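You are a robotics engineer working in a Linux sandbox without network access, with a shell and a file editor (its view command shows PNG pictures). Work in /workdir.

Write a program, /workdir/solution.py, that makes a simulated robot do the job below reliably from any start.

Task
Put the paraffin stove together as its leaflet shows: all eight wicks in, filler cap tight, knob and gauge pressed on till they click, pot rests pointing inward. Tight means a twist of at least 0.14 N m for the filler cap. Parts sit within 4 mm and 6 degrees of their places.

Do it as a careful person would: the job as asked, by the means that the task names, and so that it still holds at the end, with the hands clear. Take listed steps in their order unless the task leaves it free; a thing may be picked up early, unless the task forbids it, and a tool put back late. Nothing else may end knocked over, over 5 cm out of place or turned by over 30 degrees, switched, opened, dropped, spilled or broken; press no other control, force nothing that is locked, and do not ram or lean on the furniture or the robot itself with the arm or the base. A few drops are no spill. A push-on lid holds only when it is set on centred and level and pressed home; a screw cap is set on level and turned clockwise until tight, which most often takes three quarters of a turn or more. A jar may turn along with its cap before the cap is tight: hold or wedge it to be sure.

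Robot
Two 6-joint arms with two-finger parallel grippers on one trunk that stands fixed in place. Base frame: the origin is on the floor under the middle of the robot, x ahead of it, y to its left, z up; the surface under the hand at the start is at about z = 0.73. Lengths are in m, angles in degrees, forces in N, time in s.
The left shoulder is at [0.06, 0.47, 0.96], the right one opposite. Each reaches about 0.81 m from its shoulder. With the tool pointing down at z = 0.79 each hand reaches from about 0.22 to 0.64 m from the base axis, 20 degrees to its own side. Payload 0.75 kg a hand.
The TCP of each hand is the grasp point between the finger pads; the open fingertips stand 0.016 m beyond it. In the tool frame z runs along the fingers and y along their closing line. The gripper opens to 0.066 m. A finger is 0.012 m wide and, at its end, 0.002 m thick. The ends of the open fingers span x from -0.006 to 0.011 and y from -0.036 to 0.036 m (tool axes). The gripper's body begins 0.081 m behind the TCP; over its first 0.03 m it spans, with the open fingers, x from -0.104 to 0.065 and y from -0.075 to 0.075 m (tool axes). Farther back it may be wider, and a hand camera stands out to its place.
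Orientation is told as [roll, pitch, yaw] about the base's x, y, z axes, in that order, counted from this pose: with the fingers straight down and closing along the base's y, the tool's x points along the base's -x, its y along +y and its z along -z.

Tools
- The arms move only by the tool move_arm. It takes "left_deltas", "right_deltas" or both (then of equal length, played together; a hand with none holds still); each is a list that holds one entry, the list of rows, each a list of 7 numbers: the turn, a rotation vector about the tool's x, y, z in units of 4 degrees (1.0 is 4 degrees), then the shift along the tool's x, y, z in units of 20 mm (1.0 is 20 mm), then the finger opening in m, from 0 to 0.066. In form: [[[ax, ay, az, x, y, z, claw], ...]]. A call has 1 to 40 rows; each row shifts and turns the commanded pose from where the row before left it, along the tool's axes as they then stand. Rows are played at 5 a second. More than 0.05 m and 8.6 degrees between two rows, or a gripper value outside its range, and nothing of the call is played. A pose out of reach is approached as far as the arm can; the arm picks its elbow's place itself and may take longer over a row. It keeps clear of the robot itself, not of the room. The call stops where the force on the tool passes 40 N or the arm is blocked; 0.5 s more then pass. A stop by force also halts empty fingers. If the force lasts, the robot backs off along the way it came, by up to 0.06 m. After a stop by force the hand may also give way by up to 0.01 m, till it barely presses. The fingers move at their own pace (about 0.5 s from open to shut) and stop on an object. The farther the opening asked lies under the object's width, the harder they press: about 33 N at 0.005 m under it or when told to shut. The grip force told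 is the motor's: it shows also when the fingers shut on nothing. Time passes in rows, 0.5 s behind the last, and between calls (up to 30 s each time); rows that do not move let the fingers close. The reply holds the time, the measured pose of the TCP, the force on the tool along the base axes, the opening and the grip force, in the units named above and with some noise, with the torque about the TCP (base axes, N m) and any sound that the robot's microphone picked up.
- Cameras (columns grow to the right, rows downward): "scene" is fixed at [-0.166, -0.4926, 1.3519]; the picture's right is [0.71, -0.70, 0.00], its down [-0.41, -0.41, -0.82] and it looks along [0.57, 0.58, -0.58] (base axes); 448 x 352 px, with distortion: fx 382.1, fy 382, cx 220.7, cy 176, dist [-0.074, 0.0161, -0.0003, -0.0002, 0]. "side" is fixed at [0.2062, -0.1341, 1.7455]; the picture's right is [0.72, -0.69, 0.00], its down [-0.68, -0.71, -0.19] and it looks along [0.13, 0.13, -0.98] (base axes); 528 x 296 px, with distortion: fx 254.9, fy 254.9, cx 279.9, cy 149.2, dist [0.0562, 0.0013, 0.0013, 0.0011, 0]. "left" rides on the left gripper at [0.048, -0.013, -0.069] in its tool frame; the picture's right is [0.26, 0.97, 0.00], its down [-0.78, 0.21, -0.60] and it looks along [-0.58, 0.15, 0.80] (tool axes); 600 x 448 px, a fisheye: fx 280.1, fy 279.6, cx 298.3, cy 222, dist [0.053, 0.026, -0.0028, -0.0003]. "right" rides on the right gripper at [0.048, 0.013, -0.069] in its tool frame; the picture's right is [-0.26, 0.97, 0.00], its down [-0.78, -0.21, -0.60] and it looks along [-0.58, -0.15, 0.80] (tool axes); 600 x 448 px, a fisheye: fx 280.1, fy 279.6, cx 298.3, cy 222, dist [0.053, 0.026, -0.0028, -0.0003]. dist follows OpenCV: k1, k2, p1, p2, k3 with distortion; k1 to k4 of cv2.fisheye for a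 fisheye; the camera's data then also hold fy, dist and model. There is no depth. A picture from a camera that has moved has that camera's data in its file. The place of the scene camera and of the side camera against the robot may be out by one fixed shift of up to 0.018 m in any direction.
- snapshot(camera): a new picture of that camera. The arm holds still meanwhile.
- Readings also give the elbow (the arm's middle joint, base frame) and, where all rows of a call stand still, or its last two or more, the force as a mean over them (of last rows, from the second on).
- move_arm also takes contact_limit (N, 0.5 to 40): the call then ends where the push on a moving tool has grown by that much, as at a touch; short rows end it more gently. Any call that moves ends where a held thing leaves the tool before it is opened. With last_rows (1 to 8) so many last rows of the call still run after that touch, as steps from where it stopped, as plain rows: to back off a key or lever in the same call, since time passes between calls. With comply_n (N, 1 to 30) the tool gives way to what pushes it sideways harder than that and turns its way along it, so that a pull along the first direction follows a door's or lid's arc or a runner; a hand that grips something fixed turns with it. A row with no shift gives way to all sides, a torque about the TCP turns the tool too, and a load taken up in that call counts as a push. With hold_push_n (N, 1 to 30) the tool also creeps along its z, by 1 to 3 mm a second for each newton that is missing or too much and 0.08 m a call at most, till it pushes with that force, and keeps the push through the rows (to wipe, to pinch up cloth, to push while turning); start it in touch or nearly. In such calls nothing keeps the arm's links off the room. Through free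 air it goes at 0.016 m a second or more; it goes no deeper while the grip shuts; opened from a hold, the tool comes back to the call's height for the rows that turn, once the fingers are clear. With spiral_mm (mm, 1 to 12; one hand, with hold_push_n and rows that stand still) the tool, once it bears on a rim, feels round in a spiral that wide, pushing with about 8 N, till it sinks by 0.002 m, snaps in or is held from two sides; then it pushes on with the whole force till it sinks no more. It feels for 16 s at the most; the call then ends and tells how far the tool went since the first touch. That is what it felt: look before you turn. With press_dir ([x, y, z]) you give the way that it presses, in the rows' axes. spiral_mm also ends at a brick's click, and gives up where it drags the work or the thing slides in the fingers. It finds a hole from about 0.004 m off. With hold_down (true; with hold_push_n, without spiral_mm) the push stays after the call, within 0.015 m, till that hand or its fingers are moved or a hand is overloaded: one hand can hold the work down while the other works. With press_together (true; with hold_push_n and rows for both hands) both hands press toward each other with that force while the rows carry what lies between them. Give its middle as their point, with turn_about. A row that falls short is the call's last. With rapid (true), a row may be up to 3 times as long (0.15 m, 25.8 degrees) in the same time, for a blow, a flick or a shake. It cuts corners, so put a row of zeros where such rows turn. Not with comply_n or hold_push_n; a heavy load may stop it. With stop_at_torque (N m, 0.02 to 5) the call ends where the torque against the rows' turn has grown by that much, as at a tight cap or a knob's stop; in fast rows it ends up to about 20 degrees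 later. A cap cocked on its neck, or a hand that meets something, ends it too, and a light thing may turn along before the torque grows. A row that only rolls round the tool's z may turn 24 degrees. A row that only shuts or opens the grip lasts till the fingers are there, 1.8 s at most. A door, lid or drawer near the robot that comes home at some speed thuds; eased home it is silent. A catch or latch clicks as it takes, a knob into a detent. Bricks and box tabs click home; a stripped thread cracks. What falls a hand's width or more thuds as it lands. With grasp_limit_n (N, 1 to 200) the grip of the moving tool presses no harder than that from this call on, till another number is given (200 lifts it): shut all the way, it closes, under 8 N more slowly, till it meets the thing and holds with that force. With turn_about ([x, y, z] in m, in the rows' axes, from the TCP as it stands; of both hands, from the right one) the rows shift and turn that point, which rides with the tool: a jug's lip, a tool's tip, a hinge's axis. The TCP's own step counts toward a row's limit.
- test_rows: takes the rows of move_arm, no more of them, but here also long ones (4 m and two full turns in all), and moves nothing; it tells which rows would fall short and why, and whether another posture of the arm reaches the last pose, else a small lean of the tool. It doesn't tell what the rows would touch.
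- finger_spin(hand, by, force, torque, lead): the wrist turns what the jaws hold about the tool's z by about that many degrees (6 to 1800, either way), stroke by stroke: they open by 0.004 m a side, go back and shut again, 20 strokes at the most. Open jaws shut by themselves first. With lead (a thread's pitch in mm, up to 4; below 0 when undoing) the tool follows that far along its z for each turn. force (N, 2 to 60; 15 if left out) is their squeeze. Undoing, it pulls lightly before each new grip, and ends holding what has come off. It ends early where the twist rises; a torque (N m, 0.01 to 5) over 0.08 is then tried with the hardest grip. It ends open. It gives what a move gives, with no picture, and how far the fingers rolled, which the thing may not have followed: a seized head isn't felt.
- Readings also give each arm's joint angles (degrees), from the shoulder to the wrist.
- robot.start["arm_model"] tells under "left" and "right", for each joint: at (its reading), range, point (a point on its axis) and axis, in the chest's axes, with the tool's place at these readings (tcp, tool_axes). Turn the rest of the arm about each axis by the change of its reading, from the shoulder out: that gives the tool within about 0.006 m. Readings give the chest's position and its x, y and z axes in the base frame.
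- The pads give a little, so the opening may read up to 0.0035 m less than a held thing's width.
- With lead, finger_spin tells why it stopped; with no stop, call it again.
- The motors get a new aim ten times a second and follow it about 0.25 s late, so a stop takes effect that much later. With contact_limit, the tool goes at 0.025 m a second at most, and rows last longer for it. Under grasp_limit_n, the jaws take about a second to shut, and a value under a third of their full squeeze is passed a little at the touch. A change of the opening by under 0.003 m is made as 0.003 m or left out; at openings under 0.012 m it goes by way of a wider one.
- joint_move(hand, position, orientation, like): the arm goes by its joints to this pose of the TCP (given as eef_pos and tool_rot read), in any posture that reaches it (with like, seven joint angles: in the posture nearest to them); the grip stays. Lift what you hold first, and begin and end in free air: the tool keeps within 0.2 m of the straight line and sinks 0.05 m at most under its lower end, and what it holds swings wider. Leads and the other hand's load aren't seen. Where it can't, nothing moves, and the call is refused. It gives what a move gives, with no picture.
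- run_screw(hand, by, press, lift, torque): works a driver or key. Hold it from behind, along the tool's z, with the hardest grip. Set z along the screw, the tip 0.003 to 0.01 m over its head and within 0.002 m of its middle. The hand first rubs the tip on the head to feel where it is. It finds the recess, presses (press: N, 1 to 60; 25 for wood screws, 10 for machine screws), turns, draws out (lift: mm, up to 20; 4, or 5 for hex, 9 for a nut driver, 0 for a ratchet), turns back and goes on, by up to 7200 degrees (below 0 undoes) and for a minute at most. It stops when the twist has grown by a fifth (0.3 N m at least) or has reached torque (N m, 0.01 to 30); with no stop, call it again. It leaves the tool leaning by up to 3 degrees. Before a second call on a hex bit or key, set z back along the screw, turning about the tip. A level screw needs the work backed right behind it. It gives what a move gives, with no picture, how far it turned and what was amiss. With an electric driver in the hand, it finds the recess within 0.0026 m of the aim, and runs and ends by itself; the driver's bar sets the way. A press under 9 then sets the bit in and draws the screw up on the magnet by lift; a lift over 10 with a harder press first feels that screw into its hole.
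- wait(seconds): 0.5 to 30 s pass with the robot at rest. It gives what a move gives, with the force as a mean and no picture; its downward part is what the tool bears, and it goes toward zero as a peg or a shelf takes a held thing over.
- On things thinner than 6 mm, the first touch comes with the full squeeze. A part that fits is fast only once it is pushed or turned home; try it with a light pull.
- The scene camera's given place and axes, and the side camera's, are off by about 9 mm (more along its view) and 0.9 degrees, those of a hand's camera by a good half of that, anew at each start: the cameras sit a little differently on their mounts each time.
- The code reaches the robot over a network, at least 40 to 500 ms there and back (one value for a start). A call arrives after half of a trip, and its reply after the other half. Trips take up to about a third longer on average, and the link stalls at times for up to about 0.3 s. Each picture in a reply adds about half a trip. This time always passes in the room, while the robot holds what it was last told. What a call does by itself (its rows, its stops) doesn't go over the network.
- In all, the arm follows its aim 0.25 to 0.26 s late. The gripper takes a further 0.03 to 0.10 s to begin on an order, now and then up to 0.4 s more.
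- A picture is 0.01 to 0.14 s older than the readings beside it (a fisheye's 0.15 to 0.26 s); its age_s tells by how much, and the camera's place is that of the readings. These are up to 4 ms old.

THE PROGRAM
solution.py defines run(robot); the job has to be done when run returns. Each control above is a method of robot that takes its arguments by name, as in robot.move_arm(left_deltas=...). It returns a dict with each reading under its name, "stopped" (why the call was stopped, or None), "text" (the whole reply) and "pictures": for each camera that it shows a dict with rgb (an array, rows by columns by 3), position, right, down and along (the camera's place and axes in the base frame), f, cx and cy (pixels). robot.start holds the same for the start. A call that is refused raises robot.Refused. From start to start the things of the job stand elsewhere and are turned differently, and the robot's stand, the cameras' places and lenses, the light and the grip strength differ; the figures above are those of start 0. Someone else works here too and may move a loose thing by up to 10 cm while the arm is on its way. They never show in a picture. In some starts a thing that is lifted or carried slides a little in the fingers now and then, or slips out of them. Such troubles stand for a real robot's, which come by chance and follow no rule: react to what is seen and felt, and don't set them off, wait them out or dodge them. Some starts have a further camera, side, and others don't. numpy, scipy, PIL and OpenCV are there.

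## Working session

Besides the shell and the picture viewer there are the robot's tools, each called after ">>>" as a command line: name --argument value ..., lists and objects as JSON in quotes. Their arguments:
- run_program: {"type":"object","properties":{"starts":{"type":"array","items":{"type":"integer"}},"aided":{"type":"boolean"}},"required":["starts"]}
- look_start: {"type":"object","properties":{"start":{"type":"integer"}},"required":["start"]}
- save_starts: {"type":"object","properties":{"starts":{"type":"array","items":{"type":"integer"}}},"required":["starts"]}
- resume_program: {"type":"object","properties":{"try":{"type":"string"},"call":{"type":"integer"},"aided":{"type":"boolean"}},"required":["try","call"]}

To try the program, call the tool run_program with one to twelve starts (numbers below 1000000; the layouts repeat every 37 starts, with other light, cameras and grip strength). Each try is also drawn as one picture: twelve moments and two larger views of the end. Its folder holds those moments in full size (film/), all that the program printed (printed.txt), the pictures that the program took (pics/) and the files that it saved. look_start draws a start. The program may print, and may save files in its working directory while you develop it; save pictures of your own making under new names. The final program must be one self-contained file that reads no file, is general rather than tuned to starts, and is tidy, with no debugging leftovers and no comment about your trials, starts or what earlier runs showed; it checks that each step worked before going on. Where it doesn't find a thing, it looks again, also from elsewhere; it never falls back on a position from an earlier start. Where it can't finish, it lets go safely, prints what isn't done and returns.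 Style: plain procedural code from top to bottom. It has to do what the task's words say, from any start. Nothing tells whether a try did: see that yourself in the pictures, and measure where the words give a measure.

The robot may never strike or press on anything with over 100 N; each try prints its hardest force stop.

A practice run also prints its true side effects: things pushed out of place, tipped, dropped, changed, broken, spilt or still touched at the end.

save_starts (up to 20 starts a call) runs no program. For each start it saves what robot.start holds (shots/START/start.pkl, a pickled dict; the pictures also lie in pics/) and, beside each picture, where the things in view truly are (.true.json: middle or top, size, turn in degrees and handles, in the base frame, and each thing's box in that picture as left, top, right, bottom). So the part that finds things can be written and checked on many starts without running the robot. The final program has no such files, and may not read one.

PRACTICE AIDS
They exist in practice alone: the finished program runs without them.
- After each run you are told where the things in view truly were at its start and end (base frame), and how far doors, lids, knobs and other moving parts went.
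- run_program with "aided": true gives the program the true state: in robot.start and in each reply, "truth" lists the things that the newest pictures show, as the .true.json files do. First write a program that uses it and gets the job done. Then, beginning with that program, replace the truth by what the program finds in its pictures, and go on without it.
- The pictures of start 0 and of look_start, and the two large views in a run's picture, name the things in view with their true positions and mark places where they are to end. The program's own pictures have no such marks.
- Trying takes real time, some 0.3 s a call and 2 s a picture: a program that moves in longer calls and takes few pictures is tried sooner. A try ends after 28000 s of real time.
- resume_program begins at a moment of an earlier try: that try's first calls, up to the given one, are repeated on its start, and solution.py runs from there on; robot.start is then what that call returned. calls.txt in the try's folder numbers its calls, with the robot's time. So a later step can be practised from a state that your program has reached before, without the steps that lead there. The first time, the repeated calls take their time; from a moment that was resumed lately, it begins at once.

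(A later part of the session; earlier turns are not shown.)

```bash
cd /workdir; cat src/45_survey.py src/80_tank.py; sed -n 95,139p src/30_calib.py
```

```text
# ---------------------------------------------------------------- looking round

SURVEY = [(0.52, 0.30, 12), (0.42, 0.30, 0), (0.29, 0.28, 0), (0.29, 0.04, 0), (0.39, 0.05, 8), (0.46, 0.08, 20)]
WORKSPACE = ([0.47, 0.0], [0.26, 0.42])


def survey_poses(hand, roll):
    return [pose(leaning(0, lean, SIDE[hand] * roll / 3), [x, -SIDE[hand] * y, 1.02]) for x, y, lean in SURVEY]


def viewing_pose(hand, point, distance, roll, swing, lean):
    """A reachable pose, well above the table, with a point in the free part of the picture; or None."""
    bearing = heading(point - SHOULDER[hand])
    for share, farther, more in grid([1, 0.6, 0.2], [0, 0.04, 0.09, 0.14], np.arange(0, 60 - lean, 3)):
        axes = turn("z", bearing + share * swing) @ turn("y", -lean - more) @ turn("z", -share * swing) @ DOWN @ turn("z", roll)
        tool = pose(axes, point - axes @ ((distance + farther) * np.array([-0.2, 0, 0.98]) + arms[hand].mount[:3, 3]))
        joints = joints_for(hand, tool)
        if joints is not None and joints[2] > 32 and tool[2, 3] > 0.95 and tool[0, 3] < 0.56:
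            return tool
    return None


def glance(hand, tool):
    """Takes a picture from a pose high above everything."""
    follow(hand, [joints_for(hand, tool)], grip=OPEN)
    return snap(hand)


def learn_camera(hand):
    """Finds a camera's place on its hand, and its rough colours, from the fingers against the wall."""
    arm = arms[hand]
    for lean in (50, 60, 40):
        views = [glance(hand, pose(leaning(0, lean), [0.42, -SIDE[hand] * 0.25, 1.08]))]
        set_grip(hand, 0.04)
        views.append(snap(hand))
        arm.grey = 0.6 * np.median(views[0].rgb[views[0].free > 0], axis=0)
        if fit_fingers(hand, [refresh(view) for view in views]):
            return
    raise Trouble("the %s camera does not make out its fingers" % hand)


def calibrate(roll):
    """Looks over the table and round the tank with each hand, and fits the arms to what was seen. Returns the views."""
    views, sights = [], []
    follow("right", [joints_for("right", home("right"))])
    for hand in HANDS:
        learn_camera(hand)
        views += [glance(hand, tool) for tool in survey_poses(hand, roll)]
        sights += sight_tank([view for view in views if view.hand == hand], [0.52, 0.05], 0.24)
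        if not sights:
            raise Trouble("the tank is not in sight")
        middle = at_height(np.median([(view.camera @ view.sight.pose)[:3, 3] for view in sights], axis=0), TABLE + 0.1)
        tools = [viewing_pose(hand, middle, 0.24, *way) for way in ((-120, 0, 6), (-50, 60, 20), (0, 0, 30), (50, -60, 20), (120, 0, 6))]
        close = [glance(hand, tool) for tool in tools if tool is not None]
        views, sights = views + close, sights + sight_tank(close, middle, 0.08)
        follow(hand, [joints_for(hand, home(hand))])
    adjust_arms(sights)
    for hand in HANDS:
        arms[hand].grey = plate_grey([refresh(view) for view in sights if view.hand == hand])
    sights = [view for view in views if measure_tank(refresh(view), world.tank, [1, 1, 1, 0.003, 0.003, 0.003])]
    misses = adjust_arms(sights)
    LOG("calibration", misses.round(1), *[(arm.offset, arm.shift * 1000) for arm in arms.values()])  #dev
    if min(sum(view.hand == hand and miss < 5 for view, miss in zip(sights, misses)) for hand in HANDS) < 5:
        raise Trouble("the views of the tank disagree")
    return [refresh(view) for view in views]


def look_round(roll):
    """Views of the whole table and of the wanted part's place; with a roll, more of them and with the hands turned by it."""
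    views, places = [], [top_of(part.kind, part.pose) for part in [world.wanted] if part]
    for hand in HANDS:
        points = [*places, *grid([0.36, 0.58] if roll else [], [-SIDE[hand] * 0.24, -SIDE[hand] * 0.06], [TABLE + 0.03])]
        for tool in survey_poses(hand, roll) + [viewing_pose(hand, point, 0.3, SIDE[hand] * roll, 0, 0) for point in points]:
            if tool is not None:
                travel(hand, tool, OPEN)
                views.append(snap(hand))
    return views


def at_rest(station, frame):
    """How a part that was set upright into a station comes to lean there."""
    return pivoted(frame, turn("y", station.tilt), [0, 0, station.depth / 2])


def by_posts(rack, views):
    """The bars of the pot rests also fit a rack that is turned round or one hole further on; their dark posts decide."""
    posts = np.concatenate([RACKS["pot rest"].holes + [0.003, 0, height] for height in (0.05, 0.07, 0.09)])
    ways = [rack @ pose(turn("z", yaw), (x, y, 0)) for yaw, x in ((0, 0), (180, 0.062)) for y in (0, -0.042, 0.042)]
    return min(ways, key=lambda way: sum(colour_at(views, apply(way, [post]))[0] for post in posts))


def find_parts(views):
    """Notes where each part and the two racks stand."""
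    loose = {kind: spot_round(kind, views, *WORKSPACE) for kind in SHAPES if kind != "wick"}
    racks = {kind: spot_rack(kind, views, *WORKSPACE, range(0, 180, 3), rack.holes) for kind, rack in RACKS.items()}
    LOG("racks", [round(float(match), 2) for match, _ in racks.values()])  #dev
    missing = [kind for kind, frame in loose.items() if frame is None] + [kind for kind, (match, _) in racks.items() if match < 0.2]
    if missing:
        raise Trouble("not in sight: " + ", ".join(missing))
    world.racks = {"wick": racks["wick"][1], "pot rest": by_posts(racks["pot rest"][1], views)}
    world.holes = [Record(kind=kind, pose=world.racks[kind] @ pose(turn("z", spin), place), place=place, depth=rack.depth, rise=rack.rise,
                          tilt=rack.tilt, play=0.0008, on_tank=False, misses=0)
                   for kind, spins in (("wick", [0]), ("pot rest", [0, 90, 180, 270]))
                   for rack in [RACKS[kind]] for spin in spins for place in rack.holes]
    standing = ([(kind, frame, None) for kind, frame in loose.items()]
                + [(hole.kind, at_rest(hole, hole.pose), hole) for hole in world.holes[:12]])
    world.parts = [Record(kind=kind, pose=frame, hole=hole, held=False, fitted=False, fallen=False, goal=None, mishaps=[])
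                   for kind, frame, hole in standing]
    skin = np.concatenate([apply(part.pose, corners_of(part.kind)) for part in world.parts])
    world.low, world.high = skin[:, :2].min(axis=0), skin[:, :2].max(axis=0)
    world.back = max(world.high[0] + 0.025, world.tank[0, 3] + 0.16)
    map_room(views)


def map_room(views):
    """Notes the places among the parts and on the bare top to their left, each with its distance from strange things."""
    xs, ys = np.arange(world.low[0], world.back - 0.05, CELL), np.arange(world.low[1], world.high[1] + 0.2, CELL)
    bare = np.zeros((len(xs), len(ys)))
    for low, high in ((-0.15, 0), (0.06, 0.12)):
        patch = grid(xs[:100:5], world.high[1] + np.linspace(low, high, 10), [TABLE])
        colour = colour_at([view for view in views if view.hand == "left"], patch)
        bare += mean_likeness(views, (colour, (1.2, 0.2, 0.25)), xs, ys, TABLE)
    bare = (ndimage.median_filter(bare, 7) > 0.45) | (ys < world.high[1])
    room = CELL * ndimage.distance_transform_edt(np.pad(bare, [(0, 0), (0, 1)]))[:, :-1]
    world.spots = np.c_[grid(xs[::5], ys[::5]), room[::5, ::5].ravel()]


# ---------------------------------------------------------------- bringing the tank within reach of both hands

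def tank_gaps(centres, spheres):
    """How far these spheres would be from the tank's side with its middle at each of these places."""
    body = [solid(pose(world.tank[:3, :3]), -1, 2, 0.045, (0.057, 0.057))]
    return gaps(spheres - np.pad(centres[..., None, :], [(0, 0)] * centres.ndim + [(0, 2)]), body)[..., 0]


def awkwardness(centres):
    """What it costs in reach to work with the tank's middle at these places."""
    left, right = (length(centres - SHOULDER[hand][:2]) for hand in HANDS)
    neck = np.minimum(*(length(centres + world.tank[:2, :3] @ NECK - SHOULDER[hand][:2]) for hand in HANDS))
    beyond = np.maximum([left - 0.54, right - 0.58], 0)
    return (0.3 * beyond + np.array([[16], [8]]) * beyond ** 2).sum(axis=0) + 10 * np.maximum(neck - 0.565, 0)


def along(corners):
    """Places along paths that are given by their corners."""
    shares = np.linspace(0, 1, 9)[1:, None]
    return np.concatenate([corners[:, k, None] + shares * (corners[:, k + 1, None] - corners[:, k, None]) for k in (0, 1)], axis=1)


def loose_parts():
    return [part for part in world.parts if part.hole is None]


def in_the_way(places):
    """Which of the loose parts the tank would come too near on a path through these places."""
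    feet = np.array([[*part.pose[:3, 3], radius_of(part.kind)] for part in loose_parts()]).reshape(-1, 4)
    return tank_gaps(places, feet).min(axis=-2) < np.minimum(tank_gaps(world.tank[:2, 3], feet) - 0.001, 0.018)


def plan_haul():
    """The corners of the best way for the tank: perhaps a leg to the side, then one toward the robot."""
    start, yaw = world.tank[:2, 3], heading(world.tank[:, 0])
    side, near = (np.array([turn("z", bearing + wrap(yaw - bearing, 90) + off)[:2, 0] for off in offs])
                  for bearing, offs in ((90, (-20, 0, 20)), (180, range(-24, 25, 4))))
    side = [way for way in np.concatenate([side, -side]) if plan_pull(0.04 * way, *loose_parts()).cost < np.inf]
    firsts = [[0, 0]] + [way * distance for way in side for distance in (0.04, 0.07, 0.1, 0.13)]
    seconds = np.concatenate([[[0, 0]]] + [near * distance for distance in np.arange(0.03, 0.26, 0.01)])
    legs = np.array([[[0, 0], first, second] for first in firsts for second in seconds])
    corners = start + np.cumsum(legs, axis=1)
    costs = awkwardness(corners[:, 2]) + (0.05 * length(legs) + [0, 0.05, 0.01] * (length(legs) > 0)).sum(axis=1)
    costs[(corners[:, 2, 0] < min(world.low[0] + 0.09, start[0])) | (corners[:, :, 1].max(axis=1) > world.high[1] - 0.1)] = np.inf
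    border = np.concatenate([np.linspace(a, b, 9) for a, b in (([-1, -1], [-1, 1]), ([-1, 1], [1, 1]), ([1, 1], [1, -1]), ([1, -1], [-1, -1]))])
    fixed = with_radius(np.concatenate([apply(pose(turn("z", np.degrees(rack[2])), [*rack[:2], TABLE]), with_radius(border * rack[3:5]))
                                        for rack in rack_solids()[:2]]))
    wanted = np.minimum(tank_gaps(start, fixed) - 0.003, 0.014)
    best = (costs[0], corners[0])
    for batch in np.array_split(np.argsort(costs), 40):
        if costs[batch[0]] < best[0]:
            places = along(corners[batch])
            total = costs[batch] + 0.015 * in_the_way(places).sum(axis=1)
            total[(tank_gaps(places, fixed) < wanted).any(axis=(1, 2))] = np.inf
            best = min(best, (total.min(), corners[batch[total.argmin()]]), key=lambda each: each[0])
    return best[1]


def free_spots(part, tank_places):
    """Places on the table for a part, clear of all else, with how much room each has."""
    radius = radius_of(part.kind)
    spots = world.spots[(world.spots[:, :2] > world.low + radius).all(axis=1) & (world.spots[:, 0] < world.back - radius - 0.05)]
    room, spots = spots[:, 2] - radius, spots[:, [0, 1, 2, 2]] * [1, 1, 0, 0] + [0, 0, TABLE + 0.01, radius]
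    rows = solids(part)
    rows[:, 6:8] = 1.0, TABLE
    room = np.min([room, gaps(spots, rows).min(axis=1), tank_gaps(tank_places, spots).min(axis=0) - 0.01], axis=0)
    return spots[room > 0.01, :2], room[room > 0.01]


def cheapest_apart(spots, costs, count):
    """Stations on the table at the cheapest of these spots that lie well apart."""
    chosen = []
    for spot in spots[np.argsort(costs)]:
        if len(chosen) < count and all(length(spot - other) > 0.035 for other in chosen):
            chosen.append(spot)
    return [on_table(pose(place=(*spot, TABLE))) for spot in chosen]


def park(part, tank_places):
    """Sets a part aside, out of the tank's way."""
    spots, room = free_spots(part, tank_places)
    reach = np.minimum(length(spots - SHOULDER["left"][:2]), length(spots - SHOULDER["right"][:2]) + 0.06)
    costs = 2 * np.maximum(reach - 0.5, 0) + 0.2 * length(spots - part.pose[:2, 3]) + 6 * np.maximum(0.05 - room, 0)
    for station in cheapest_apart(spots, costs, 40):
        way = plan_ways(part, [station])[0]
        if way.cost < np.inf:
            return hop(part, way)
    raise Trouble("there is no room to set the %s aside" % part.kind)


def plan_pull(shift, *left_out):
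    """The hand and the hold on one of the tank's sockets to slide it by a shift, as if these parts were not there."""
    best = Record(cost=np.inf)
    for socket in SOCKETS:
        ahead = unit(world.tank[:2, :3] @ socket) @ unit(shift)
        for hand, (bearing, lean) in [(hand, way) for hand in HANDS for way in grid([0, 180, 135, -135, 45, -45], range(0, 66, 8))]:
            hold = hold_at(socket - [0, 0, 0.028], heading(socket) + bearing, lean, 0.018, 3.0 * (ahead < 0) + 6.0 * (bearing % 90 > 0))
            cost = hold.cost if abs(ahead) > 0.8 else np.inf
            for share, back in ((0, 0), (0, 0.06), (1, 0), (1, 0.06)):
                if cost < best.cost:
                    tank = shifted(world.tank, *share * shift)
                    joints = joints_for(hand, backed(tank @ hold.tool, back))
                    cost += strain(joints) / 3
                    if cost < best.cost and clearance(hand, joints, hold.opening, solids(*left_out, tank=tank)) < 0.002:
                        cost = np.inf
            if cost < best.cost:
                best = Record(cost=cost, hand=hand, hold=hold)
    return best


def pull_tank(shift):
    """Slides the tank a little way by one of its sockets, taking some of its weight."""
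    plan = plan_pull(shift)
    if plan.cost == np.inf:
        raise Trouble("no hand can get hold of the tank")
    hand, hold = plan.hand, plan.hold
    LOG("pull", hand, world.tank[:2, 3], shift, hold.point, "lean %.0f" % np.degrees(np.arccos(-hold.tool[2, 2])))  #dev
    travel(hand, backed(world.tank @ hold.tool, 0.06), hold.opening)
    if not check_tank([snap(hand)]):
        raise Trouble("the tank is not where it was")
    tool = world.tank @ hold.tool
    close_in(hand, tool, 0.037)
    set_grip(hand, 0)
    held = inverse(tool_now(hand)) @ world.tank
    reply = slide(hand, shifted(tool, *shift + 0.008 * unit(shift), 0.005), step=0.006, free=False)
    LOG("   pulled", (tool_now(hand) - tool)[:3, 3] * 1000, arms[hand].force, arms[hand].width)  #dev
    slide(hand, tool_now(hand), free=False)
    move_tank(upright(tool_now(hand) @ held))
    set_grip(hand, hold.opening + 0.006)
    slide(hand, backed(tool_now(hand), 0.06), step=0.01)
    if not check_tank([snap(hand)], at_height(hold.point, 0)):
        raise Trouble("the tank is not where it was slid to")


def bring_tank():
    """Does the next thing toward having the tank within good reach; tells whether it is there."""
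    corners = plan_haul()
    LOG("haul", corners.ravel())  #dev
    shifts = [shift for shift in np.diff(corners, axis=0) if length(shift) > 0]
    if not shifts:
        return True
    places = along(corners[None])[0]
    hindering = [part for part, hinders in zip(loose_parts(), in_the_way(places)) if hinders]
    if hindering:
        park(max(hindering, key=lambda part: radius_of(part.kind)), places)
    else:
        pull_tank(shifts[0] / np.ceil(length(shifts[0]) / 0.085))
    return False
    for view in views:
        view.camera, view.free = arm.mount, np.ones_like(view.free)
    steps = np.arange(-0.018, 0.0181, 0.002)
    start = best_of(views, finger_outline, [pose(place=shift) for shift in grid(steps, steps, steps)])
    fit = fit_outline(views, finger_outline, np.eye(4), [0.8] * 3 + [0.007] * 3, (10, 8, 6, 4, 3, 2, 1.5), start)
    if fit.share > 0.6:
        arm.mount = inverse(fit.pose) @ arm.mount
        arm.fingers = Record(pose=inverse(arm.mount), told=fit.told)
    return fit.share > 0.6


def whitened(sight, predicted, floor):
    """The miss between a measured pose and a predicted one, in units of what the measurement can tell."""
    doubt = 4 * np.linalg.inv(sight.told) + np.diag(np.square(floor))
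    return np.linalg.solve(np.linalg.cholesky(doubt), to_vector(inverse(sight.pose) @ predicted))


def adjust_arms(views):
    """Finds each arm's joint offsets, its place and its camera's mount from sights of the tank. Returns their misses."""
    mounts = {hand: inverse(arm.fingers.pose) for hand, arm in arms.items()}
    spread = [1, 0.5, 0.5, 2.5, 3, 4, 0.006, 0.006, 0.006]

    def misses(values):
        world.tank = pose(turn("z", values[0]), [*values[1:3], TABLE])
        rest = []
        for (hand, arm), part in zip(arms.items(), values[3:].reshape(2, 15)):
            arm.offset, arm.shift, arm.mount = part[:6], part[6:9], from_vector(part[9:]) @ mounts[hand]
            rest += [part[:9] / spread, whitened(arm.fingers, inverse(arm.mount), [0.15] * 3 + [0.0002] * 3)]
        sights = [whitened(view.sight, inverse(true_tool(view.hand, view.joints) @ arms[view.hand].mount) @ world.tank,
                           [0.08] * 3 + [0.00015] * 3) for view in views]
        return np.concatenate(sights + rest)

    first = views[-1].camera @ views[-1].sight.pose
    values = np.r_[heading(first[:, 0]), first[:2, 3], np.zeros(30)]
    scale = np.r_[1, 0.005, 0.005, np.tile(np.r_[spread, [0.3] * 3, [0.001] * 3], 2)]
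    for loss in ("soft_l1", "cauchy"):
        values = least_squares(misses, values, x_scale=scale, loss=loss, f_scale=2, max_nfev=25).x
    return length(misses(values)[:6 * len(views)].reshape(-1, 6))


def plate_grey(views):
    """The colour of the tank's grey plate to a camera."""
    ring = apply(world.tank, arc([0, 0, PLATE], 0.049, "any", 60)[:, :3])
    return np.median([colour for view in views for pixels in [pixels_of(view, ring)]
                      for colour in sample(view.rgb, pixels)[sample(view.free, pixels) > 0.5]], axis=0)
```

```bash
cd /workdir; cat src/40_parts.py; sed -n 1,94p src/30_calib.py; cat dev/build.py; cat dev/harness.py
```

```text
# ---------------------------------------------------------------- the parts
# A part's frame has the origin under its middle; a pot rest's is under its post, with x along its bar.
# Rings are the level circles that show as edges: radius, height, colour step and which side of them shows.

SHAPES = {
    "cap": Record(radius=0.0163, height=0.017, hollow=False, tint="black", side="any",
                  rings=[(0.0163, 0.017, "any", "far"), (0.0163, 0, "any", "near")]),
    "gauge": Record(radius=0.013, height=0.022, hollow=False, tint="white", side="any",
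                    rings=[(0.0086, 0.022, "dark", "all"), (0.013, 0.021, "light", "far")]),
    "knob": Record(radius=0.014, height=0.021, hollow=False, tint="red", side="red",
                   rings=[(0.014, 0.021, "red", "far"), (0.014, 0, "red", "near")]),
    "wick": Record(radius=0.0037, height=0.062, hollow=False, tint="white", side="any",
                   rings=[(0.0036, 0.0616, "any", "all"), (0.0036, 0.0004, "any", "near")]),
    "inner sleeve": Record(radius=0.0255, height=0.074, hollow=True, tint="steel", side="any",
                           rings=[(0.023, 0.0735, "dark", "all"), (0.0254, 0.0735, "light", "far"), (0.0254, 0, "dark", "near"),
                                  (0.023, 0, "any", "far")]),
    "outer sleeve": Record(radius=0.0443, height=0.068, hollow=True, tint="soot", side="dark",
                           rings=[(0.0421, 0.0668, "dark", "all"), (0.0443, 0.0668, "any", "far"), (0.0443, 0, "dark", "near"),
                                  (0.0421, 0, "light", "far")]),
    "heat shield": Record(radius=0.0605, height=0.088, hollow=True, tint="white", side="any",
                          rings=[(0.058, 0.087, "dark", "all"), (0.0605, 0.087, "light", "far"), (0.0605, 0, "any", "near"),
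                                 (0.058, 0, "any", "far")]),
    "flame spreader": Record(radius=0.029, height=0.0115, hollow=False, tint="brass", side=None,
                             rings=[(0.029, 0.0115, "brass", "all")])}
POST = np.array([[-0.0046, -0.0046, 0], [0.0046, 0.0046, 0.148]])
BAR = np.array([[0.0046, -0.0046, 0.138], [0.05, 0.0046, 0.148]])
SPINE = np.concatenate([grid([0], [0], np.linspace(0.005, 0.143, 18)), grid(np.linspace(0.008, 0.045, 6), [0], [0.143])])
RACKS = {"wick": Record(holes=grid([-0.018, 0.018], [-0.054, -0.018, 0.018, 0.054], [0.006]), depth=0.02, rise=0.062, tilt=0),
         "pot rest": Record(holes=grid([0.0008], [-0.063, -0.021, 0.021, 0.063], [0.016]), depth=0.028, rise=0.04, tilt=3.3)}


def height_of(kind):
    return BAR[1, 2] if kind == "pot rest" else SHAPES[kind].height


def radius_of(kind):
    return BAR[1, 0] if kind == "pot rest" else SHAPES[kind].radius


def seeing(views, point, count=3):
    """The views that have a point in their free part and look at it most steeply."""
    views = [view for view in views if apply(inverse(view.camera), point)[2] > 0
             and sample(view.free, pixels_of(view, point[None]))[0] > 0.5]
    return sorted(views, key=lambda view: unit(point - view.camera[:3, 3])[2])[:count]


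def colour_at(views, points):
    """The median colour of these points in the views that see them."""
    colours = [sample(view.colour, pixels)[sample(view.free, pixels) > 0.5]
               for view in views for pixels in [pixels_of(view, points)]]
    colours = np.concatenate(colours + [np.zeros((0, 3))])
    return np.median(colours, axis=0) if len(colours) else np.full(3, 9.0)


def round_outline(kind):
    """A function that gives the edges of a round part as they show from a place in its frame."""
    shape = SHAPES[kind]

    def outline_from(eye, view):
        facing, half = heading(eye), np.degrees(np.arccos(min(1, shape.radius / length(eye[:2]))))
        spans = {"all": (0, 360), "far": (facing + half, facing + 360 - half), "near": (facing - half, facing + half)}
        edges = [arc([0, 0, height], radius, step, int((16 + 800 * radius) * np.ptp(spans[part]) / 360), *spans[part])
                 for radius, height, step, part in shape.rings]
        for out in [turn("z", facing + way * half)[:, 0] for way in (-1, 1) if shape.side and half > 20]:
            edges.append(line(shape.radius * out, shape.radius * out + [0, 0, shape.height], out, shape.side, int(250 * shape.height)))
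        outline = np.concatenate(edges)
        return outline[(length(outline[:, :2]) > shape.radius - 0.001) | (outline[:, 2] > 0.001)
                       | ~behind(outline[:, :3], eye, 1, shape.height - 0.001, shape.height, shape.radius - 0.004)]

    return outline_from


def looks_like(kind, views, frame):
    shape = SHAPES[kind]
    radius, height = (shape.radius - 0.001, shape.height - 0.012) if shape.hollow else (0.82 * shape.radius, shape.height)
    score = likeness(colour_at(views, apply(frame, arc([0, 0, height], radius, "any", 16)[:, :3])), shape.tint)
    if kind == "gauge":
        score = min(score, likeness(colour_at(views, apply(frame, [[0, 0, height]])), "orange"))
    return score


def spot_round(kind, views, middle, half):
    """The rough pose of a round part that stands on the table within half of a place, or None."""
    shape = SHAPES[kind]
    xs, ys = axes_round(middle, np.add(half, shape.radius + 0.005))
    found = []
    for match, place in peaks(ring_match(views, xs, ys, shape.radius, TABLE + shape.height), xs, ys, 6):
        colour = looks_like(kind, seeing(views, place + [0, 0, shape.height]), pose(place=place))
        if match > 0.3 and colour > (0.12 if shape.hollow and match > 0.42 else 0.3):
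            found.append((match * np.sqrt(colour), pose(place=place)))
    return max(found, key=lambda each: each[0])[1] if found else None


def spot_pattern(image, xs, ys, spots, gaps, radius, yaws):
    """How well and where a map is high at the spots of a pattern and low at its gaps."""
    found = []
    for yaw in yaws:
        axes = turn("z", yaw)
        match, place = peaks(filtered(image, stamp(spots @ axes.T, radius)) - filtered(image, stamp(gaps @ axes.T, radius)), xs, ys)[0]
        found.append((match, pose(axes, place)))
    return max(found, key=lambda each: each[0])


def spot_rack(kind, views, middle, half, yaws, holes):
    """How well and where the tops of the wicks or pot rests in these holes of their rack show."""
    xs, ys = axes_round(middle, np.add(half, 0.1))
    if kind == "wick":
        white = mean_likeness(views, "white", xs, ys, TABLE + 0.066)
        gaps = np.concatenate([holes + shift for shift in grid([-0.012, 0.012], [-0.012, 0.012], [0])])
        return spot_pattern(white, xs, ys, holes, gaps, 0.004, yaws)
    black = mean_likeness(views, "black", xs, ys, TABLE + 0.16)
    bars = np.concatenate([holes + [x, 0, 0] for x in np.arange(0.009, 0.054, 0.004)])
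    gaps = np.concatenate([bars + [0, y, 0] for y in (-0.016, 0.016)] + [holes + [x, 0, 0] for x in (-0.006, 0.068)])
    return spot_pattern(black, xs, ys, bars, gaps, 0.005, yaws)


def spot_fallen(part, views):
    """Rough poses of a pot rest that lies about, from a random search among thin dark shapes where nothing else is known."""
    xs, ys = axes_round(part.pose[:3, 3], 0.27)
    zs, chance = TABLE + np.arange(0.004, 0.11, 2 * CELL), np.random.default_rng(0)
    black = np.stack([mean_likeness(views, "black", xs, ys, z) for z in zs], axis=2)
    thin = ndimage.uniform_filter(black, (3, 3, 1)) - ndimage.uniform_filter(black, (15, 15, 1))
    thin[thin > 0.12] *= gaps(with_radius(grid(xs, ys, zs)[thin.ravel() > 0.12]), solids(part)).min(axis=1) > 0.003
    if thin.max() <= 0.12:
        return []

    def scores(frames):
        cells = (SPINE @ frames[:, :3, :3].swapaxes(1, 2) + frames[:, None, :3, 3] - [xs[0], ys[0], zs[0]]) / [CELL, CELL, 2 * CELL]
        return ndimage.map_coordinates(thin, np.moveaxis(cells, -1, 0), order=1).mean(axis=1)

    corners, others = chance.choice(grid(xs, ys, zs)[thin.ravel() > 0.12], (2, 400000))
    fitting = np.argsort(np.abs(length(corners - others) - 0.1))[:30000]
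    posts = unit(corners - others)[fitting]
    bars = unit(np.cross(posts, chance.normal(size=posts.shape)))
    frames = np.tile(np.eye(4), (len(posts), 1, 1))
    frames[:, :3] = np.stack([bars, np.cross(posts, bars), posts, corners[fitting] - 0.143 * posts], axis=2)
    frames = frames[np.argsort(-scores(frames))[:40]]
    for size in (1, 1, 0.7, 0.5, 0.3):
        nudges = np.array([pose(place=SPINE[10]) @ from_vector(vector) @ pose(place=-SPINE[10])
                           for vector in chance.normal(size=(300, 6)) * size * [3, 3, 20, 0.003, 0.003, 0.006]])
        frames = np.array([frame @ nudges[scores(frame @ nudges).argmax()] for frame in frames])
    frames = frames[np.argsort(-scores(frames))]
    return [frame for k, frame in enumerate(frames) if all(length(apply(frame - other, SPINE)).max() > 0.015 for other in frames[:k])][:5]


def spot_tank(views, middle, half, yaws):
    """How well and where the tank's green deck shows, whatever stands on it."""
    xs, ys = axes_round(middle, np.add(half, 0.1))
    border = np.concatenate([arc(corner, 0.045, "any", 7, heading(corner) - 45, heading(corner) + 45)
                             for corner in grid([-0.057, 0.057], [-0.057, 0.057], [0])]
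                            + [line(*np.array([[0.102, -0.057, 0], [0.102, 0.057, 0]]) @ turn("z", yaw).T, turn("z", yaw)[:, 0], "any", 11)
                               for yaw in range(0, 360, 90)])
    inside, outside = (border[:, :3] + way * border[:, 6:9] for way in (-0.009, 0.012))
    return spot_pattern(mean_likeness(views, "green", xs, ys, TABLE + 0.04), xs, ys, inside, outside, 0.007, yaws)


def box_outline(eye, low, high):
    """The edges of a box that show against what lies behind it, and those of its lighter top."""
    edges, bounds = [], np.array([low, high])
    for along, a, b in ((0, 1, 2), (1, 2, 0), (2, 0, 1)):
        for i, j in ((0, 0), (0, 1), (1, 0), (1, 1)):
            ends, out = bounds.copy(), np.zeros(3)
            ends[:, a], ends[:, b], out[[a, b]] = bounds[i, a], bounds[j, b], [i - 0.5, j - 0.5]
            faces, count = np.count_nonzero((eye - ends[0]) * out > 0), 4 + int(250 * (high[along] - low[along]))
            if faces == 1:
                edges.append(line(*ends, unit(out), "any", count))
            elif faces == 2 and out[2] > 0:
                edges.append(line(*ends, unit(out * [1, 1, 0]), "light", count))
    return np.concatenate(edges)


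def through_box(points, eye, low, high):
    """Which points lie on a ray from the eye that passes through a box, before or behind them."""
    shares = (np.array([low, high])[:, None] - eye) / (points - eye + 1e-12)
    return np.maximum(shares.min(axis=0).max(axis=1), 0) < shares.max(axis=0).min(axis=1)


def rest_outline(sunk):
    """A function that gives the edges of a pot rest whose post is hidden up to a height."""
    def outline_from(eye, view):
        post = POST + [[0, 0, sunk], [0, 0, 0]]
        edges = [box_outline(eye, *post), box_outline(eye, *BAR)]
        outline = np.concatenate([part[~through_box(part[:, :3] + 3e-4 * part[:, 6:9], eye, *other)]
                                  for part, other in zip(edges, (BAR, post))])
        return outline[(outline[:, 2] > sunk) | (sunk == 0)]

    return outline_from

# ---------------------------------------------------------------- the tank
# Its frame has the origin on the table under its middle.

TUBES = [0.034 * turn("z", 22.5 + 45 * k)[:, 0] + [0, 0, 0.1] for k in range(8)]
SOCKETS = [0.084 * turn("z", 90 * k)[:, 0] + [0, 0, 0.095] for k in range(4)]
NECK = np.array([0.068, -0.068, 0.070])
KNOB_SPINDLE = np.array([-0.068, -0.068, 0.068])
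GAUGE_SPINDLE = np.array([0.068, 0.068, 0.068])
DECK, PLATE, RIM = 0.056, 0.0923, 0.099


def at_height(point, height):
    return np.array([point[0], point[1], height])


def behind(points, eye, radius, bottom, top, bore=0.0):
    """Which points an upright cylinder or tube round the origin hides from the eye."""
    rays = eye - points
    first, last = (np.clip((level - points[:, 2]) / np.maximum(rays[:, 2], 1e-6), 0, 1) for level in (bottom, top))
    nearest = np.clip(-(points * rays)[:, :2].sum(axis=1) / (length(rays[:, :2]) ** 2 + 1e-12), first, last)
    radii = [length((points + share[:, None] * rays)[:, :2]) for share in (nearest, first, last)]
    return (last > first) & (radii[0] < radius) & (np.maximum(*radii[1:]) >= bore)


def tank_outline(eye, view):
    """The edges of the tank that show from a place in its frame."""
    facing = heading(eye)
    hidden = np.degrees(np.arccos(min(1, 0.066 / length(eye[:2])))) + 6
    edges = [arc([0, 0, 0.0981], 0.0643, "any", 60, facing + hidden, facing + 360 - hidden),
             arc([0, 0, 0.0993], 0.0193, "light", 12, facing + 110, facing + 250), arc(at_height(NECK, 0.0696), 0.0093, "dark", 20),
             arc(at_height(KNOB_SPINDLE, 0.0556), 0.017, "red", 24), arc(at_height(GAUGE_SPINDLE, 0.0556), 0.017, "light", 24)]
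    edges += [arc(at_height(tube, 0.0982), 0.0043, "dark", 12) for tube in TUBES]
    for socket in SOCKETS:
        for k in range(4):
            out, along = turn("z", 90 * k).T[:2]
            edges.append(line(socket + 0.0057 * out - 0.004 * along, socket + 0.0057 * out + 0.004 * along, out, "dark", 4))
    outline = np.concatenate(edges)
    outline = outline[unit(eye - outline[:, :3])[:, 2] > 0.17]
    return outline[~behind(outline[:, :3], eye, 0.063, 0.088, RIM) | (outline[:, 2] > 0.09)]


def spot_tubes(view, middle, half):
    """How well the ring of brass tubes shows in a view within half of a place, and its rough pose."""
    xs, ys = axes_round(middle, half + 0.045)
    brass, seen = from_above(view, likeness(view.colour, "brass"), xs, ys, TABLE + 0.097)
    brass, found = brass * (seen > 0), []
    for yaw in range(0, 45, 5):
        ring = np.array(TUBES) @ turn("z", yaw).T
        match = filtered(brass, stamp(ring, 0.007)) - filtered(brass, stamp(ring @ turn("z", 22.5), 0.004))
        score, place = peaks(match, xs, ys)[0]
        found.append((score, pose(turn("z", yaw), place)))
    return max(found, key=lambda each: each[0])


def redness(view, tank):
    disc = arc(at_height(KNOB_SPINDLE, DECK), 0.012, "red", 24)[:, :3]
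    return sample(likeness(view.colour, "red"), pixels_of(view, apply(tank, disc))).mean()


def sight_tank(views, middle, half):
    """Notes in each view that shows the bare tank how it stands against the camera; returns these views."""
    spotted = [(view, frame) for view in views for score, frame in [spot_tubes(view, middle, half)] if score > 0.25]
    if not spotted:
        return []

    def turned(frame, yaw):
        return frame @ pose(turn("z", 45 * round((yaw - heading(frame[:, 0])) / 45)))

    yaw = max(range(0, 360, 15), key=lambda yaw: sum(redness(view, turned(frame, yaw)) for view, frame in spotted))
    return [view for view, frame in spotted if measure_tank(view, turned(frame, yaw), [5, 5, 5, 0.01, 0.01, 0.015])]


def measure_tank(view, guess, spread):
    fit = fit_outline([view], tank_outline, guess, spread)
    view.sight = Record(pose=inverse(view.camera) @ fit.pose, told=fit.told)
    view.fit = fit  #dev
    return fit.share > 0.6 and fit.count > 100


# ---------------------------------------------------------------- calibration

def finger_outline(eye, view):
    edges = []
    for side in (-1, 1):
        for start, end, outward, count, least in FINGER_LINES:
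            if 1000 * (view.width / 2 - side * eye[1]) > least:
                edges.append(line(*on_finger([start, end], view.width, side), np.multiply(outward, [1, side, 1]), "dark", count))
    return np.concatenate(edges)


def fit_fingers(hand, views):
    """Finds how the camera sits on the hand from the outline of the fingers; tells whether that worked."""
    arm = arms[hand]
import glob,re
s=''.join(open(f).read() for f in sorted(glob.glob('/workdir/src/*.py')))
s=''.join(l for l in s.splitlines(True) if not l.rstrip().endswith('#dev'))
open('/workdir/final.py','w').write(s); compile(s,'final','exec'); print(len(s.splitlines()),'lines', [w for w in ('LOG','SHOW(','TRUTH','CHECKPOINT') if w in s])
import glob,pickle,sys,time,os,re,traceback,json
sys.path.insert(0,'/workdir/dev')
_calls=[0]; _log=open('log.txt','w'); _truth=[None]; _clock=[0.0]
def _fmt(x):
    if isinstance(x,np.ndarray): return np.array2string(x,precision=3 if np.abs(x).max(initial=0)<1 else 1,suppress_small=True,max_line_width=300).replace('\n','')
    return str(x)
def LOG(*a): print('%4d'%_calls[0],*[_fmt(x) for x in a],file=_log,flush=True)
def SOUND(r):
    m=re.findall(r'(?i)(?:sound|heard|microphone)[^\n]*',r['text']); return ' '.join(m)+(' STOP '+str(r['stopped']) if r['stopped'] else '')
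def SHOW(view,frame,outline_from,tag):
    scale=2; crop=360
    im=cv2.resize(np.ascontiguousarray(view.rgb[...,::-1]),None,fx=scale,fy=scale,interpolation=cv2.INTER_CUBIC)
    U=pixels_of(view,apply(frame,outline_from(apply(inverse(frame),view.camera[:3,3]),view)[:,:3])); F=sample(view.free,U)>0.5
    if not len(U): return
    for u,f in zip(U,F): cv2.circle(im,tuple(((u+0.5)*scale-0.5).round().astype(int).tolist()),1,(0,0,255) if f else (255,120,0),-1)
    crop=int(np.clip(np.ptp(U,axis=0).max()*scale*1.25,300,im.shape[0]))
    c=((U.min(0)+U.max(0))/2*scale).astype(int); x0=int(np.clip(c[0]-crop//2,0,im.shape[1]-crop)); y0=int(np.clip(c[1]-crop//2,0,im.shape[0]-crop))
    os.makedirs('show',exist_ok=True); cv2.imwrite('show/%04d_%s.jpg'%(getattr(view,'call',_calls[0]),tag),im[y0:y0+crop,x0:x0+crop])
def CHECKPOINT(name):
    os.makedirs('ck',exist_ok=True)
    pickle.dump((_calls[0],dict(arms),{k:v for k,v in vars(world).items() if k!='robot'}),open('ck/%04d_%s.pkl'%(_calls[0],name.replace(' ','_')),'wb'))
def TRUTH(kind,frame):
    """true centre minus believed, mm"""
    names={'wick':'stove wick','tank':'stove tank'}; c=apply(frame,{'tank':[0,0,.05],'pot rest':[.0225,0,.074],'flame spreader':[0,0,.013]}.get(kind) or [0,0,SHAPES[kind].height/2])
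    T=[t for t in (_truth[0] or []) if t['name']==names.get(kind,kind) or (kind in('cap','gauge','knob') and kind in t['name'])]
    if not T: return ''
    t=min(T,key=lambda t:length(t['centre']-c)); return 'truth-est %s tilt %s'%(_fmt((t['centre']-c)*1000),t['tilt'])
for _f in sorted(glob.glob('/workdir/src/*.py')): exec(compile(open(_f).read(),_f,'exec'))
_as_view=as_view
def as_view(hand,picture):
    v=_as_view(hand,picture); v.call=_calls[0]; os.makedirs('views',exist_ok=True)
    keep={k:x for k,x in vars(v).items() if k not in('colour','shades','free','rgb')}; keep['truth']=_truth[0]
    keep['png']=cv2.imencode('.png',np.ascontiguousarray(v.rgb))[1]
    pickle.dump((keep,dict(arms),{k:x for k,x in vars(world).items() if k not in('robot','views')}),open('views/%04d.pkl'%_calls[0],'wb')); return v
class Proxy:
    def __init__(s,r): s.r=r; s.start=r.start; s.Refused=r.Refused; s.f=open('texts.txt','w')
    def __getattr__(s,n):
        f=getattr(s.r,n)
        def call(**k):
            r=f(**k); _calls[0]+=1; _clock[0]=r.get('clock',_clock[0])
            if n=='snapshot': _truth[0]=r.get('truth')
            else:
                print('#',_calls[0],n,{a:b for a,b in k.items() if 'deltas' not in a},r.get('text'),file=s.f,flush=True)
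                if SOUND(r): LOG('   !!',SOUND(r))
            return r
        return call
_run=globals().get('run')
def run(robot):
    t0=time.process_time(); robot=Proxy(robot)
    try: exec(open('/workdir/dev/main.py').read(),globals()); main(robot)
    except Exception as e: LOG(traceback.format_exc()); print('EXC',repr(e))
    print('calls',_calls[0],'clock',_clock[0],'cpu %.0f'%(time.process_time()-t0))
def resume(robot,path):
    n,a,w=pickle.load(open(glob.glob('/workdir/runs/'+path+'*')[0],'rb')); _calls[0]=n; arms.update(a); vars(world).update(w); world.robot=robot
def resume_view(robot,run,n):
    v,a,w=pickle.load(open('/workdir/runs/%s/views/%04d.pkl'%(run,n),'rb')); _calls[0]=n; arms.update(a); vars(world).update(w); world.robot=robot
def true_of(name,cam='scene'):
    r=world.robot.snapshot(camera=cam); return [t for t in r['truth'] if t['name']==name]
START=int(os.getcwd().split('start')[-1].split('_')[0]) if 'start' in os.getcwd() else -1
_take=take_readings; _states=open('states.pkl','wb')
def _state(): return dict(arms),{k:v for k,v in vars(world).items() if k not in('robot','views')}
def take_readings(reply):
    _take(reply); pickle.dump((_calls[0],*_state()),_states); _states.flush()
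def resume_call(robot,run,n):
    f=open('/workdir/runs/%s/states.pkl'%run,'rb')
    while True:
        k,a,w=pickle.load(f)
        if k==n: break
    _calls[0]=n; arms.update(a); vars(world).update(w); world.robot=robot
def in_tank(hand): return apply(inverse(world.tank),(tool_now(hand)@arms[hand].held)[:3,3])*1000
```

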